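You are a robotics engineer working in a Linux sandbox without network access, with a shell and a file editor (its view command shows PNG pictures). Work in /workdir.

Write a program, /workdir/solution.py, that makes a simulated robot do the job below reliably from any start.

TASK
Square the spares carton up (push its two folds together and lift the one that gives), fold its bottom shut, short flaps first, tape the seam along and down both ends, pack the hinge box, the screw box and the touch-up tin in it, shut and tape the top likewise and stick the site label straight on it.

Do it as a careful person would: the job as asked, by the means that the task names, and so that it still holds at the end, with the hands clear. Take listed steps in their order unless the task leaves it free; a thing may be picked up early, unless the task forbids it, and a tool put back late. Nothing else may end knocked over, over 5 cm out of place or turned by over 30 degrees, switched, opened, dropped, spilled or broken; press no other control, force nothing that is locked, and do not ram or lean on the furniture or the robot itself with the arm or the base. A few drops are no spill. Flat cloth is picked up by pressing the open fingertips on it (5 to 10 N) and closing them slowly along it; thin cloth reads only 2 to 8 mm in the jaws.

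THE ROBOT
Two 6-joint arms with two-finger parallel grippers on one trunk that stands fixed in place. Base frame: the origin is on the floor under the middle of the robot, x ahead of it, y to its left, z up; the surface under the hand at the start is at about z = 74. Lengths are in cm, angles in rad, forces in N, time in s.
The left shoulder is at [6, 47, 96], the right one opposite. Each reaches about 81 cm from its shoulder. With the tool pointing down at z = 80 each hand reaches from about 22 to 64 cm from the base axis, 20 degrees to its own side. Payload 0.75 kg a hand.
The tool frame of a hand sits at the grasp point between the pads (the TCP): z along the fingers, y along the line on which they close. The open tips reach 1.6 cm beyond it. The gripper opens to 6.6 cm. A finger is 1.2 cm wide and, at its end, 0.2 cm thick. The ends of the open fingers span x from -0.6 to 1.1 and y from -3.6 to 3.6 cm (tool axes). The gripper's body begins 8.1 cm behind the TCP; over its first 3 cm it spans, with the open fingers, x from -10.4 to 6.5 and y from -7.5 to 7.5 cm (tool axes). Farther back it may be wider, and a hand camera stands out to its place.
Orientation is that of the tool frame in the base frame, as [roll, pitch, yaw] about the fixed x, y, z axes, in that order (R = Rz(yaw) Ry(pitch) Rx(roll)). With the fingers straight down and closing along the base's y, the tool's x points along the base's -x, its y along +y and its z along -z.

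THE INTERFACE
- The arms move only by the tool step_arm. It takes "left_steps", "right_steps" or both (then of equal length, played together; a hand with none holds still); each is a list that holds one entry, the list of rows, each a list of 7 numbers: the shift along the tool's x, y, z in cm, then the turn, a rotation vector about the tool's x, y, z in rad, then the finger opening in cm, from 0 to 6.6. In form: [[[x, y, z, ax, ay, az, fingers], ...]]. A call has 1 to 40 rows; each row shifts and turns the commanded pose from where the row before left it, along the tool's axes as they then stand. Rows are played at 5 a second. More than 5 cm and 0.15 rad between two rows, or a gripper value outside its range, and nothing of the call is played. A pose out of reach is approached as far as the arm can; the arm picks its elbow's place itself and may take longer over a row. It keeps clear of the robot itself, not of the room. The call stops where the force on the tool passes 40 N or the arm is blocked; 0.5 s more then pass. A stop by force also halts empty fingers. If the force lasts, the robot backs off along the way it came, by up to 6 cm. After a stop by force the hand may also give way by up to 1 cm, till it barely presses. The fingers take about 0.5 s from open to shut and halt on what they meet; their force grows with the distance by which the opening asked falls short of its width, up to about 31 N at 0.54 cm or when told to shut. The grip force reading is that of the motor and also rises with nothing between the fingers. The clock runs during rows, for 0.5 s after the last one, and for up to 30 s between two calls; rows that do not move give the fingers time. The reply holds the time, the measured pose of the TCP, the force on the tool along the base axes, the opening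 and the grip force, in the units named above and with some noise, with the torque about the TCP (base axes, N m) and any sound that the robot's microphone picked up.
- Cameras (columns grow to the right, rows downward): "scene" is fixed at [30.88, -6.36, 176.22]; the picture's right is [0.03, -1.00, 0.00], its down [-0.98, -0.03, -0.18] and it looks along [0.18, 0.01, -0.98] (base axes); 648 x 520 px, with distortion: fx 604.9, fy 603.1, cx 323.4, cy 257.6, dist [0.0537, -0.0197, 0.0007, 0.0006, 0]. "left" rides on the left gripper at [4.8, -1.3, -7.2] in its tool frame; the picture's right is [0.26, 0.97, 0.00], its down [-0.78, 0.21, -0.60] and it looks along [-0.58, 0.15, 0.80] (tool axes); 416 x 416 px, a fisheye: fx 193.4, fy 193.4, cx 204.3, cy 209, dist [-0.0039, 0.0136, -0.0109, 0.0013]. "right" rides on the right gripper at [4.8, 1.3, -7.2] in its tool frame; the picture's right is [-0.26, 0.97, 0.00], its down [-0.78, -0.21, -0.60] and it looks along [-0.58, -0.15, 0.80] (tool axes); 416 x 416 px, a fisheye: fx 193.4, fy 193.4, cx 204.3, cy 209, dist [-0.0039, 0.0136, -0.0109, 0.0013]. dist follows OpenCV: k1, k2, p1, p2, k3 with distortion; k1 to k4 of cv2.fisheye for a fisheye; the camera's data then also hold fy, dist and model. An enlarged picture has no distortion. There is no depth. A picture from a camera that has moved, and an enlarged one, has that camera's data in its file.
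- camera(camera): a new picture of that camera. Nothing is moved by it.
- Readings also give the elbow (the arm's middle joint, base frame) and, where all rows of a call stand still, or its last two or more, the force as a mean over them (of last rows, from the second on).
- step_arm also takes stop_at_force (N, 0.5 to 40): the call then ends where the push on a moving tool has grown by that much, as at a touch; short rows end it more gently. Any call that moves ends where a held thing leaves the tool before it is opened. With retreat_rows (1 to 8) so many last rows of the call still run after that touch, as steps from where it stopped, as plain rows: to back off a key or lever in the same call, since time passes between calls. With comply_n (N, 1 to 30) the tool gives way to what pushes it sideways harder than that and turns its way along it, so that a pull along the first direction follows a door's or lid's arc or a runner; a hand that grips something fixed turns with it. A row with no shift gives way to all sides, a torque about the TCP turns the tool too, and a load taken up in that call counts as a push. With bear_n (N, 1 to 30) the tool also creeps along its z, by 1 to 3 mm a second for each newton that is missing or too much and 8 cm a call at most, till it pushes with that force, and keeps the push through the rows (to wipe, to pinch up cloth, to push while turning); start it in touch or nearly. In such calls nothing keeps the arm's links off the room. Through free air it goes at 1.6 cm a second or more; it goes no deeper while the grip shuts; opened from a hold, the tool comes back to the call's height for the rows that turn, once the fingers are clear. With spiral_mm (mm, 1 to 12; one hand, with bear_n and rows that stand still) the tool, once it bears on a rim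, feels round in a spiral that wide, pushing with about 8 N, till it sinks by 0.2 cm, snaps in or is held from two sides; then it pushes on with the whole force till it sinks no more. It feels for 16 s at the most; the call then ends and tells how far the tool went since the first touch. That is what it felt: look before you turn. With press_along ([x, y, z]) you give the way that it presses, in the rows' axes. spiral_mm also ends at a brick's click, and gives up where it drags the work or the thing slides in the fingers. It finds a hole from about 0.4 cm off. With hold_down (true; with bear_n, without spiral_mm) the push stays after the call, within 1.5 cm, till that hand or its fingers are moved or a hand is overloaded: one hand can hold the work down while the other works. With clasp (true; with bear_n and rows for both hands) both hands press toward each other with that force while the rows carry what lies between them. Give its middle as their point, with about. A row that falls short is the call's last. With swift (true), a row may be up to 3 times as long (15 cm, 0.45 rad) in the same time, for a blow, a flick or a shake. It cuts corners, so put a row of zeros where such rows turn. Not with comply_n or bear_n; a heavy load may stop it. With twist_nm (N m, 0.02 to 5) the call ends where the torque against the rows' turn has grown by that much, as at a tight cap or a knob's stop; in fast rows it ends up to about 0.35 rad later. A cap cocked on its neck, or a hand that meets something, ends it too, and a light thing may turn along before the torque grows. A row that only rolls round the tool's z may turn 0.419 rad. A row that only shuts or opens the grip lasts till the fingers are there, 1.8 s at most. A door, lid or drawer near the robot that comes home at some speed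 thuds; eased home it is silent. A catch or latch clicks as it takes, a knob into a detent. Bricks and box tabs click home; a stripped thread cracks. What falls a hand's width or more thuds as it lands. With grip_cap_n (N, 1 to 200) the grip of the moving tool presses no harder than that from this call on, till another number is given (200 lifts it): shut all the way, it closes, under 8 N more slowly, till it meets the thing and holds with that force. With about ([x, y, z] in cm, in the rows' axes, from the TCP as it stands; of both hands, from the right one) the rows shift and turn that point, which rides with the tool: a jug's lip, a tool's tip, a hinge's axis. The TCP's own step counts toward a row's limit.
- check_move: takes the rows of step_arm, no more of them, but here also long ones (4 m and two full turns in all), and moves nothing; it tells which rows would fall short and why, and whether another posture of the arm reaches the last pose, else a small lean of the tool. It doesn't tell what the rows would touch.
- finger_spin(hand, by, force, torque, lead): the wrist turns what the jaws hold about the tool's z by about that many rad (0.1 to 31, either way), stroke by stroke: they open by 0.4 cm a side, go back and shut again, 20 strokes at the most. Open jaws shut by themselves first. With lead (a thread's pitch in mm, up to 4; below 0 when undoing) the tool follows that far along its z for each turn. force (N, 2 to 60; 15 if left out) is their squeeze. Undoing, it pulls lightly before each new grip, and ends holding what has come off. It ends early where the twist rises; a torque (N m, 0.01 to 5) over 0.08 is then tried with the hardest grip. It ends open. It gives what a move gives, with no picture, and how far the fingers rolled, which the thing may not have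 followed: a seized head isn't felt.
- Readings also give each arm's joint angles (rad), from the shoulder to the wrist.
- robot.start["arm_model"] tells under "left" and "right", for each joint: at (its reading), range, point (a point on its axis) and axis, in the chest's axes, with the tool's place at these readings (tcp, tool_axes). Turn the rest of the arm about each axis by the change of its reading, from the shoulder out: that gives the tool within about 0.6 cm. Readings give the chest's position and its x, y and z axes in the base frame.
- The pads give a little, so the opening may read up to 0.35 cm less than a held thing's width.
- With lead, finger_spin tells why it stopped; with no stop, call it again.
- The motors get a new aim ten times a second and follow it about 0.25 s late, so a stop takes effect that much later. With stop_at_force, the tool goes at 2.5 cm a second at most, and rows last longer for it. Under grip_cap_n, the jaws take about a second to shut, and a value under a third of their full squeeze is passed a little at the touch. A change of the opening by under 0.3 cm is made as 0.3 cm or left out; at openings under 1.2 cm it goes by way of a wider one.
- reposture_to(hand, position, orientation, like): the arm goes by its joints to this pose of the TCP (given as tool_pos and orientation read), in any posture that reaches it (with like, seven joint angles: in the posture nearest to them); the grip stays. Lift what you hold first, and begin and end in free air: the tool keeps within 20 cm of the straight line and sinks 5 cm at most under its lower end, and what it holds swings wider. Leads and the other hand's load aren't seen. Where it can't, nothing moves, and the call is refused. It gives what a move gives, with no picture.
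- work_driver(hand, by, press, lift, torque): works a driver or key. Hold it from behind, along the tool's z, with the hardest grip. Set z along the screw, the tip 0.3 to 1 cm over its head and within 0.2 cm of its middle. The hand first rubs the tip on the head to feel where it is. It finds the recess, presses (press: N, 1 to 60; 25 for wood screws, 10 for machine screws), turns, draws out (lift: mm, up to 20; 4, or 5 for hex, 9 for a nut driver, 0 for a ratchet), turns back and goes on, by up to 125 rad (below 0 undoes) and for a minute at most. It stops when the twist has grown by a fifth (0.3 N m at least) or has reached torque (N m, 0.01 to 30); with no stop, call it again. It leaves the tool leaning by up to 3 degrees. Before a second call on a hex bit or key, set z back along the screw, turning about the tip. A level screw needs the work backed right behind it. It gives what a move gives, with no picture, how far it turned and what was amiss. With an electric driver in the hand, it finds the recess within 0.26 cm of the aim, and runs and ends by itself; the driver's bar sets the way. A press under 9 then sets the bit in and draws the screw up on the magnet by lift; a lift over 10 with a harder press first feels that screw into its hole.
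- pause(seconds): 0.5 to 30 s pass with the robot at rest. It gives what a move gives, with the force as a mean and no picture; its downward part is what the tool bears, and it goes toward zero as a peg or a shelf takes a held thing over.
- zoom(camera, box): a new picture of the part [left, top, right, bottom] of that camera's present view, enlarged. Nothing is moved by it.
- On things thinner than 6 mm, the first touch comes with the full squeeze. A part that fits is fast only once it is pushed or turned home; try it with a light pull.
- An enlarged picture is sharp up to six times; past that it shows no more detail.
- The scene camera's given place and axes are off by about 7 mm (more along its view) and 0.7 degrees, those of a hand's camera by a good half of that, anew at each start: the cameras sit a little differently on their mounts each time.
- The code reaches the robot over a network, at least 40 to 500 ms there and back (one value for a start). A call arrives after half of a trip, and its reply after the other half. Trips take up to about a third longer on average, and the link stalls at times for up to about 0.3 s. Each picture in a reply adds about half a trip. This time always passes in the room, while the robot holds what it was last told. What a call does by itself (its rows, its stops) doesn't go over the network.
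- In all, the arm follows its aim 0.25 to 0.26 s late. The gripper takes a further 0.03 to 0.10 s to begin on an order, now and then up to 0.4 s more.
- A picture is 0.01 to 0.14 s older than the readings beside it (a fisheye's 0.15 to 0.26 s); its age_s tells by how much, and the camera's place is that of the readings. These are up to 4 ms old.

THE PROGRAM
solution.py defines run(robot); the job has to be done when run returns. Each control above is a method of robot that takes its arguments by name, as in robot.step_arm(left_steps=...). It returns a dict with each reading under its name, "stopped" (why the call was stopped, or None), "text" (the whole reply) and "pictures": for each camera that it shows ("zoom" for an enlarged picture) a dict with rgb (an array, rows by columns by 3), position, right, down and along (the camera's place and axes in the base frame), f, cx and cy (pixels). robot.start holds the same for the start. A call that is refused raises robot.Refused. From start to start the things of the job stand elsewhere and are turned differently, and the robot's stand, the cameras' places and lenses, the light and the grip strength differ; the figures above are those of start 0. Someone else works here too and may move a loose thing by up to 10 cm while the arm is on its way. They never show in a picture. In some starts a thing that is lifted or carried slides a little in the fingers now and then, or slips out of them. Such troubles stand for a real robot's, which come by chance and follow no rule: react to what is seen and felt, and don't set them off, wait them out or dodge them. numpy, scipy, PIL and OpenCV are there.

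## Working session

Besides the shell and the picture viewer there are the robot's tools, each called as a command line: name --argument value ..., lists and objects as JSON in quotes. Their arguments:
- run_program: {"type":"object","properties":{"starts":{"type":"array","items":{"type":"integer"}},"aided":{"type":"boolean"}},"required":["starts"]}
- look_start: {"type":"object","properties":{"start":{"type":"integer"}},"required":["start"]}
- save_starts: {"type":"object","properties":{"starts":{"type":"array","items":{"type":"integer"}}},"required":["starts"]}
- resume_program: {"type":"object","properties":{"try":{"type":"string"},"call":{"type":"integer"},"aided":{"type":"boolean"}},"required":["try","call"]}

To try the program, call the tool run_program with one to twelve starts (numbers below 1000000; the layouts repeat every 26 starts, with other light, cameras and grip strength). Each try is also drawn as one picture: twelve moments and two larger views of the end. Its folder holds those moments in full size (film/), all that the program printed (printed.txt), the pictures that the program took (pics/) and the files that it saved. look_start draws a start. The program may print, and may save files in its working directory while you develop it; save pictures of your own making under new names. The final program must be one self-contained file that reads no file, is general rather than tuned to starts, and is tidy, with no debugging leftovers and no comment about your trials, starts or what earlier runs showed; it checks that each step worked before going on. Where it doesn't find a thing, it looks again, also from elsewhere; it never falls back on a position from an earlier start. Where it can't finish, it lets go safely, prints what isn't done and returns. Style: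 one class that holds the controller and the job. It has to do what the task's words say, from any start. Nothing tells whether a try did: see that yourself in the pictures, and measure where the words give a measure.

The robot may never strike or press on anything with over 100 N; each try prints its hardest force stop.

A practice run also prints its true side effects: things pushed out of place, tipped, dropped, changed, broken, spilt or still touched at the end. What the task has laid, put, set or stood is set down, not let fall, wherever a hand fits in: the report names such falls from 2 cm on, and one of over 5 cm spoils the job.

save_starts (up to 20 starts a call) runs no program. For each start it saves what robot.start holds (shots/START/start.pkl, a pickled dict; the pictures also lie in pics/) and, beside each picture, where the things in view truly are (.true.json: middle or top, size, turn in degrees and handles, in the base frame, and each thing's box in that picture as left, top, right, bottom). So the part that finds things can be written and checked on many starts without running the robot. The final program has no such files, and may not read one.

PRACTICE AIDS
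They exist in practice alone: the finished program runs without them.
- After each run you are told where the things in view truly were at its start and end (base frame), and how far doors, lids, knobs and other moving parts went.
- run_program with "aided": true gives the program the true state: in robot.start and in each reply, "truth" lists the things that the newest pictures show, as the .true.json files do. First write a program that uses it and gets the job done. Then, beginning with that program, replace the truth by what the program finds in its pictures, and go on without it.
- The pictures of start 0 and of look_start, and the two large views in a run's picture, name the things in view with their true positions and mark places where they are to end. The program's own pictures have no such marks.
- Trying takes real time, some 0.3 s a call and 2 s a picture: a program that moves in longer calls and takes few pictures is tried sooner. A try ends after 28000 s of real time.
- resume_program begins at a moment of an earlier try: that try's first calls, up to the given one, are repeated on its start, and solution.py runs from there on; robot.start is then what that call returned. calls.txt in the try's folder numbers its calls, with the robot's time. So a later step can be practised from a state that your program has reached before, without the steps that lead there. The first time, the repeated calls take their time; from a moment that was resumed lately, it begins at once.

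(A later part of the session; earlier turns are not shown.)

```bash
cd /workdir; wc -l src/*
```

```text
   225 src/10_geom.py
    98 src/20_shapes.py
   383 src/25_scripts.py
   168 src/30_vision.py
   235 src/40_motion.py
    87 src/45_planning.py
   118 src/50_seeing.py
    97 src/55_finding.py
   233 src/60_job.py
   151 src/dev_overlay.py
    32 src/dry.py
     4 src/dryall.sh
    44 src/fake.py
     6 src/mk.py
    34 src/pl.py
     4 src/st.sh
    32 src/vz.py
    52 src/x_collect.py
    20 src/x_crease.py
    22 src/x_job.py
    21 src/x_lever.py
    14 src/x_tape.py
  2080 total
```

```bash
cd /workdir/src; cat 10_geom.py 20_shapes.py
```

```text
"""Makes up, packs, tapes and labels the spares carton with two arms.

Lengths are in cm, forces in N; joint angles are in rad, all other angles in degrees.
"""
import itertools
import math

import cv2
import numpy as np
from scipy.optimize import least_squares
from scipy.spatial.transform import Rotation

# ---------------------------------------------------------------- poses

X, Y, Z = np.eye(3)
TABLE = 74.0


def sin(angle):
    return math.sin(math.radians(angle))


def cos(angle):
    return math.cos(math.radians(angle))


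def wrap(angle, period=360):
    return (angle + period / 2) % period - period / 2


def norm(v):
    return np.linalg.norm(v, axis=-1)


def unit(v):
    return np.asarray(v, float) / norm(v)


def Rx(angle):
    c, s = cos(angle), sin(angle)
    return np.array([[1.0, 0, 0], [0, c, -s], [0, s, c]])


def Ry(angle):
    c, s = cos(angle), sin(angle)
    return np.array([[c, 0, s], [0, 1.0, 0], [-s, 0, c]])


def Rz(angle):
    c, s = cos(angle), sin(angle)
    return np.array([[c, -s, 0], [s, c, 0], [0, 0, 1.0]])


def rotvec(R):
    return Rotation.from_matrix(R).as_rotvec()


def rotation(vector):
    return cv2.Rodrigues(np.asarray(vector, float))[0]


def axes(z, x):
    """The rotation with this z axis whose x axis is nearest to x."""
    z = unit(z)
    y = unit(np.cross(z, x))
    return np.column_stack([np.cross(y, z), y, z])


def pose(position=(0, 0, 0), R=np.eye(3)):
    T = np.eye(4)
    T[:3, :3], T[:3, 3] = R, position
    return T


def offset(error):
    """The small move that a shift and a rotation vector make."""
    return pose(error[:3], rotation(error[3:]))


def placed(spot, z=TABLE):
    """The frame of a spot (x, y, yaw) at a height."""
    return pose([spot[0], spot[1], z], Rz(spot[2]))


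def inv(T):
    return pose(-T[:3, :3].T @ T[:3, 3], T[:3, :3].T)


def app(T, points):
    return np.asarray(points, float) @ T[:3, :3].T + T[:3, 3]


def shifted(T, step):
    return pose(T[:3, 3] + step, T[:3, :3])


def back(T, distance):
    return shifted(T, -distance * T[:3, 2])


def blend(A, B, t):
    R = A[:3, :3] @ rotation(rotvec(A[:3, :3].T @ B[:3, :3]) * t)
    return pose(A[:3, 3] + t * (B[:3, 3] - A[:3, 3]), R)


def apart(A, B):
    """Distance and turn (rad) between two poses."""
    turn = math.acos(min(1, max(-1, ((A[:3, :3] * B[:3, :3]).sum() - 1) / 2)))
    return float(norm(B[:3, 3] - A[:3, 3])), turn


def tip_at(point, R, tip=(0, 0, 1.6)):
    """The tool pose that brings a point of the hand, the fingertips by default, to this place."""
    return pose(np.asarray(point, float) - R @ np.array(tip, float), R)


DOWN = axes(-Z, -X)

# ---------------------------------------------------------------- the arms

HANDS = ('left', 'right')
SIDE = {'left': 1, 'right': -1}
OTHER = {'left': 'right', 'right': 'left'}
UPPER_ARM, FOREARM, HAND, CRANK = 30.59, 30.0, 20.0, 0.1974
LIMITS = np.array([[-3.05, 3.05], [-1.815, 1.2217], [0.035, 3.106], [-3.054, 3.054], [-1.8326, 2.199], [-3.054, 3.054]])
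STIFFNESS = np.array([72.0, 320.0, 260.0, 75.0, 100.0, 12.0])  # N m per rad
TRAIL_UP = np.array([3, 8, 7, 5, 5, 6]) / 1000  # how far friction holds each joint back
TRAIL_DOWN = np.array([3, 6, 10, 5, 5, 6]) / 1000
SWEEP = np.array([50, 45, 35, 15, 20, 8.0])  # how far each joint moves the hand, per rad


def shoulder(hand):
    return np.array([6.0, 47.0 * SIDE[hand], 96.0])


def footing(hand, error):
    """What an arm's being set a little off on its stand does to its poses."""
    return pose(shoulder(hand)) @ offset(error[6:12]) @ pose(-shoulder(hand))


def links(hand, q):
    """Tool pose, elbow and wrist at these joint angles."""
    a = np.degrees(q)
    R = Rz(-SIDE[hand] * a[0])
    elbow = shoulder(hand) + R @ Ry(a[1] + math.degrees(CRANK))[:, 2] * UPPER_ARM
    R = R @ Ry(a[1] + a[2])
    wrist = elbow + R[:, 2] * FOREARM
    R = R @ Rz(-SIDE[hand] * a[3]) @ Ry(a[4]) @ Rz(-SIDE[hand] * a[5])
    return pose(wrist + R[:, 2] * HAND, R), elbow, wrist


def fk(hand, q):
    return links(hand, q)[0]


def ik(hand, T, flipped=False):
    """Joint angles with the wrist bent down or flipped over, and the reach that the arm has to spare."""
    m, s = -SIDE[hand], -1 if flipped else 1
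    w = T[:3, 3] - T[:3, 2] * HAND - shoulder(hand)
    spare = UPPER_ARM + FOREARM - math.sqrt(w @ w)
    d = min(max(UPPER_ARM + FOREARM - spare, 1), UPPER_ARM + FOREARM - 1e-6)
    head, lean = math.atan2(w[1], w[0]), math.atan2(math.hypot(w[0], w[1]), w[2])
    upper = lean - math.acos((UPPER_ARM ** 2 + d * d - FOREARM ** 2) / (2 * UPPER_ARM * d)) - CRANK
    fore = lean + math.acos((FOREARM ** 2 + d * d - UPPER_ARM ** 2) / (2 * FOREARM * d))
    W = (Rz(math.degrees(head)) @ Ry(math.degrees(fore))).T @ T[:3, :3]
    return np.array([m * head, upper, fore - upper, m * math.atan2(s * W[1, 2], s * W[0, 2]),
                     s * math.acos(max(-1, min(1, W[2, 2]))), m * math.atan2(s * W[2, 1], -s * W[2, 0])]), spare


def ik_near(hand, T, near):
    q, spare = ik(hand, T, near[4] < 0)
    return near + wrap(q - near, 2 * math.pi), spare


def give(hand, q, force, point):
    """How far the joints yield when this point of the hand exerts this force (both in tool axes)."""
    if not force.any():
        return np.zeros(6)
    T = fk(hand, q)
    lever = np.array([app(fk(hand, q + d), point) - app(T, point) for d in np.eye(6) * 1e-4]) * 100
    return lever @ (T[:3, :3] @ force) / STIFFNESS


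def finger_balls(jaw):
    """The fingers as balls (x, y, z, radius) in the tool frame."""
    finger = np.array([(0.2, 0.1, 1.1, 0.6), (0.1, 0.3, 0.2, 0.85), (-0.2, 0.5, -1.0, 1.25), (-0.6, 0.8, -2.7, 1.7), (-1.1, 1.3, -5.4, 2.6)])
    finger[:, 1] += jaw / 2
    return np.vstack([finger, finger * [1, -1, 1, 1]])


def hand_balls(hand, jaw):
    eye = -1.3 * SIDE[hand]
    rail = [(0, y, -9.5, 1.7) for y in (-5.8, -3, 0, 3, 5.8)]
    body = [(-7.5, 0, -12, 3.0), (-4, 0, -12.5, 2.2), (4.8, eye, -8.2, 1.8), (3.2, eye, -10.5, 2.0), (0, 0, -13, 3.7), (0, 0, -17, 3.7)]
    return np.vstack([finger_balls(jaw), rail, body])


def carried(T, balls):
    return np.column_stack([app(T, balls[:, :3]), balls[:, 3]])


def block(T, size):
    """An obstacle, which is a list of boxes: one of this size about the frame T."""
    return [(inv(T), np.asarray(size, float) / 2)]


def gaps(balls, obstacle):
    d = np.array([np.abs(app(T, balls[:, :3])) - half for T, half in obstacle])
    return (norm(np.maximum(d, 0)) + np.minimum(d.max(axis=2), 0)).min(axis=0) - balls[:, 3]


def gap(balls, obstacle):
    return float(gaps(balls, obstacle).min())


def gap_between(a, b):
    return float((norm(a[:, None, :3] - b[None, :, :3]) - a[:, None, 3] - b[None, :, 3]).min())


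STAND = {'table': block(pose([60, 0, 64]), [200, 200, 20]), 'plate': block(pose([0, 0, 74]), [39, 140, 20]),
         'mast': block(pose([-14, 0, 110]), [12, 16, 120])}
FIXED = ('plate', 'label', 'leaflet', 'gun')  # what the work has to keep clear of
NO_LOAD = {'balls': np.zeros((0, 4)), 'point': np.array([0, 0, 1.6]), 'weight': 0.0, 'middle': np.zeros(3)}
REST = np.array([0.2, -0.45, 1.85, 0.0, 1.55, 0.0])

# ---------------------------------------------------------------- the things

GOODS = {'hinge box': (11.5, 5.2, 3.6), 'screw box': (7.2, 4.8, 3.8), 'tin': (5.1, 5.1, 4.0)}
RIM = {'inverted': 92.8, 'upright': 84.4}  # height of the upper long flaps' creases
LABEL_HEIGHT = 81.5


def part(colour, middle, size, rounded=False):
    return colour, pose(middle), np.array(size) / 2, rounded


def moved(T, parts):
    return [(colour, T @ frame, half, rounded) for colour, frame, half, rounded in parts]


def wall(rim, i, corner=90):
    """A wall's frame at the rim: x along it, y inward, z up. In the rim's frame, x along the seam, the walls stand at +x, -x, +y, -y."""
    across = cos(corner) * X + sin(corner) * Y
    middle, along = [(12 * X, across), (-12 * X, -across), (8.5 * across, -X), (-8.5 * across, X)][i]
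    inward = np.array([-along[1], along[0], 0])
    return rim @ pose(middle - 0.2 * inward, np.column_stack([along, inward, Z]))


def flap(rim, i, angle, corner=90):
    """The frame of a wall's upper flap, z from the crease to the tip; it is shut at 90."""
    return wall(rim, i, corner) @ pose(-0.4 * Z * (i < 2), Rx(-angle))


def tube(corner, upper=(0, 0, 0, 0), lower=0):
    parts = []
    for i in range(4):
        length, crease = (17, 4.7) if i < 2 else (24, 5.1)
        middle = wall(pose(-5.1 * Z), i, corner)
        parts += moved(middle, [part('card', (0, 0, 0), (length, 0.4, 2 * crease))])
        for end, angle in ((1, upper[i]), (-1, lower)):
            parts += moved(middle @ pose(end * crease * Z, Rx(-end * angle)), [part('card', (0, 0, 4.3 * end), (length - 0.6, 0.4, 8.6))])
    return parts


def hull(rim, top, bottom, corner=90):
    """Points all over the carton's walls between two heights from the rim."""
    sheet = np.array([(a, 0, z) for a in np.linspace(-1, 1, 6) for z in np.linspace(bottom, top, 6)])
    return np.vstack([app(wall(rim, i, corner), sheet * [8.7 if i < 2 else 12.2, 1, 1]) for i in range(4)])


def lying(spot):
    """The bottom's rim as the carton lies on a long wall; the spot is that wall's, yaw along the tube, then the corner angle."""
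    return placed(spot) @ pose([-5.1, -8.5 * cos(spot[3]), 0.4 + 8.5 * sin(spot[3])], np.column_stack([Y, -Z, -X]))


def printed(colour, size, band):
    """A box with a coloured band (middle, size) on its white lid."""
    return [part('any', (0, 0, size[2] / 2), size), part('white', (0, 0, size[2]), (*size[:2], 0.02)),
            part(colour, (*band[0], size[2]), (*band[1], 0.04))]


SHAPES = {
    'flat': [part('face', (0, -17, 1.35), (10.1, 24, 0.02)), part('face', (0, -16.85, 1.35), (27.3, 23.7, 0.02))]
    + moved(pose([0, -5, 1.35], Rx(-2)), [part('face', (0, 8.5, 0), (9.4, 17, 0.02)), part('face', (0, 8.3, 0), (26.55, 16.6, 0.02))]),
    'hinge box': printed('blue', GOODS['hinge box'], ((0, 1.89), (11.45, 1.42))),
    'screw box': printed('red', GOODS['screw box'], ((2.59, 0), (2.03, 4.8))),
    'tin': [part('green', (0, 0, 4), (3.53, 3.53, 0.02), True)],
    'gun': [part('red', (3.65, 0.9, 5.5), (7.56, 7.56, 0.02), True), part('orange', (3.65, 0.9, 5.3), (11, 11, 0.02), True),
            part('red', (-8.7, -1.75, 2.8), (12.9, 2.05, 3.2))],
    'leaflet': [part('paper', (1, 0, 0.3), (2, 42, 0.02)), part('any', (7, 0, 0.3), (10, 50, 0.02))],
    'label': [part('pale', (0, 0, 7.5), (11.5, 7.7, 0.02)), part('dark', (2.6, 0, 3.7), (11.8, 12, 7.4))],
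}
BULK = {'gun': [((-8.5, -1.75, 2.4), (13.6, 2.4, 4.8)), ((3.65, 0.9, 2.9), (11, 11, 5.8)), ((11, -3.5, 2.9), (9, 6, 5.8))],
        'leaflet': [((3 + 5 * i, 0, 3.5 + 3.3 * i), (6, 42, 7 + 6.6 * i)) for i in range(4)],
        'label': [((2.6, 0, 0), (11.8, 12, 15)), ((0, 0, 0), (11.5, 7.7, 15))], 'tin': [((0, 0, 2), (4.8, 4.8, 4))]}


def shape(name, spot):
    """A thing's parts: colour, frame, half sizes and whether it is a disc."""
    if name == 'lying':
        return moved(lying(spot), tube(spot[3]))
    if name in RIM:
        return moved(placed(spot, RIM[name]), tube(spot[3], spot[4:], 90 * (name == 'upright')))
    return moved(placed(spot), SHAPES[name])


def bulk(name, spot):
    """The room that a thing takes up, as an obstacle."""
    frame = placed(spot)
    if name in BULK:
        return [box for middle, size in BULK[name] for box in block(frame @ pose(middle), size)]
    signs = np.array(list(itertools.product((-1, 1), repeat=3)))
    corners = np.vstack([app(inv(frame) @ p[1], signs * p[2]) for p in shape(name, spot)])
    low, high = corners.min(axis=0) * [1, 1, 0], corners.max(axis=0)
    return block(frame @ pose((low + high) / 2), high - low)


CARTON = ('flat', 'lying', 'inverted', 'upright')
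SEARCH = {'flat': ((44, -13, 0), 22), 'label': ((57, 14, 0), 22), 'leaflet': ((68, -20, 0), 18), 'gun': ((49, -55, 0), 20),
          **dict.fromkeys(GOODS, ((44, 18, 0), 30))}  # the part of the bench in which each thing is first looked for
TURNS = {'flat': range(-48, 49, 4), 'label': range(-60, 61, 6), 'leaflet': range(-20, 21, 2), 'gun': range(-54, 61, 6),
         'hinge box': range(0, 360, 10), 'screw box': range(0, 360, 12), 'tin': [0]}
```

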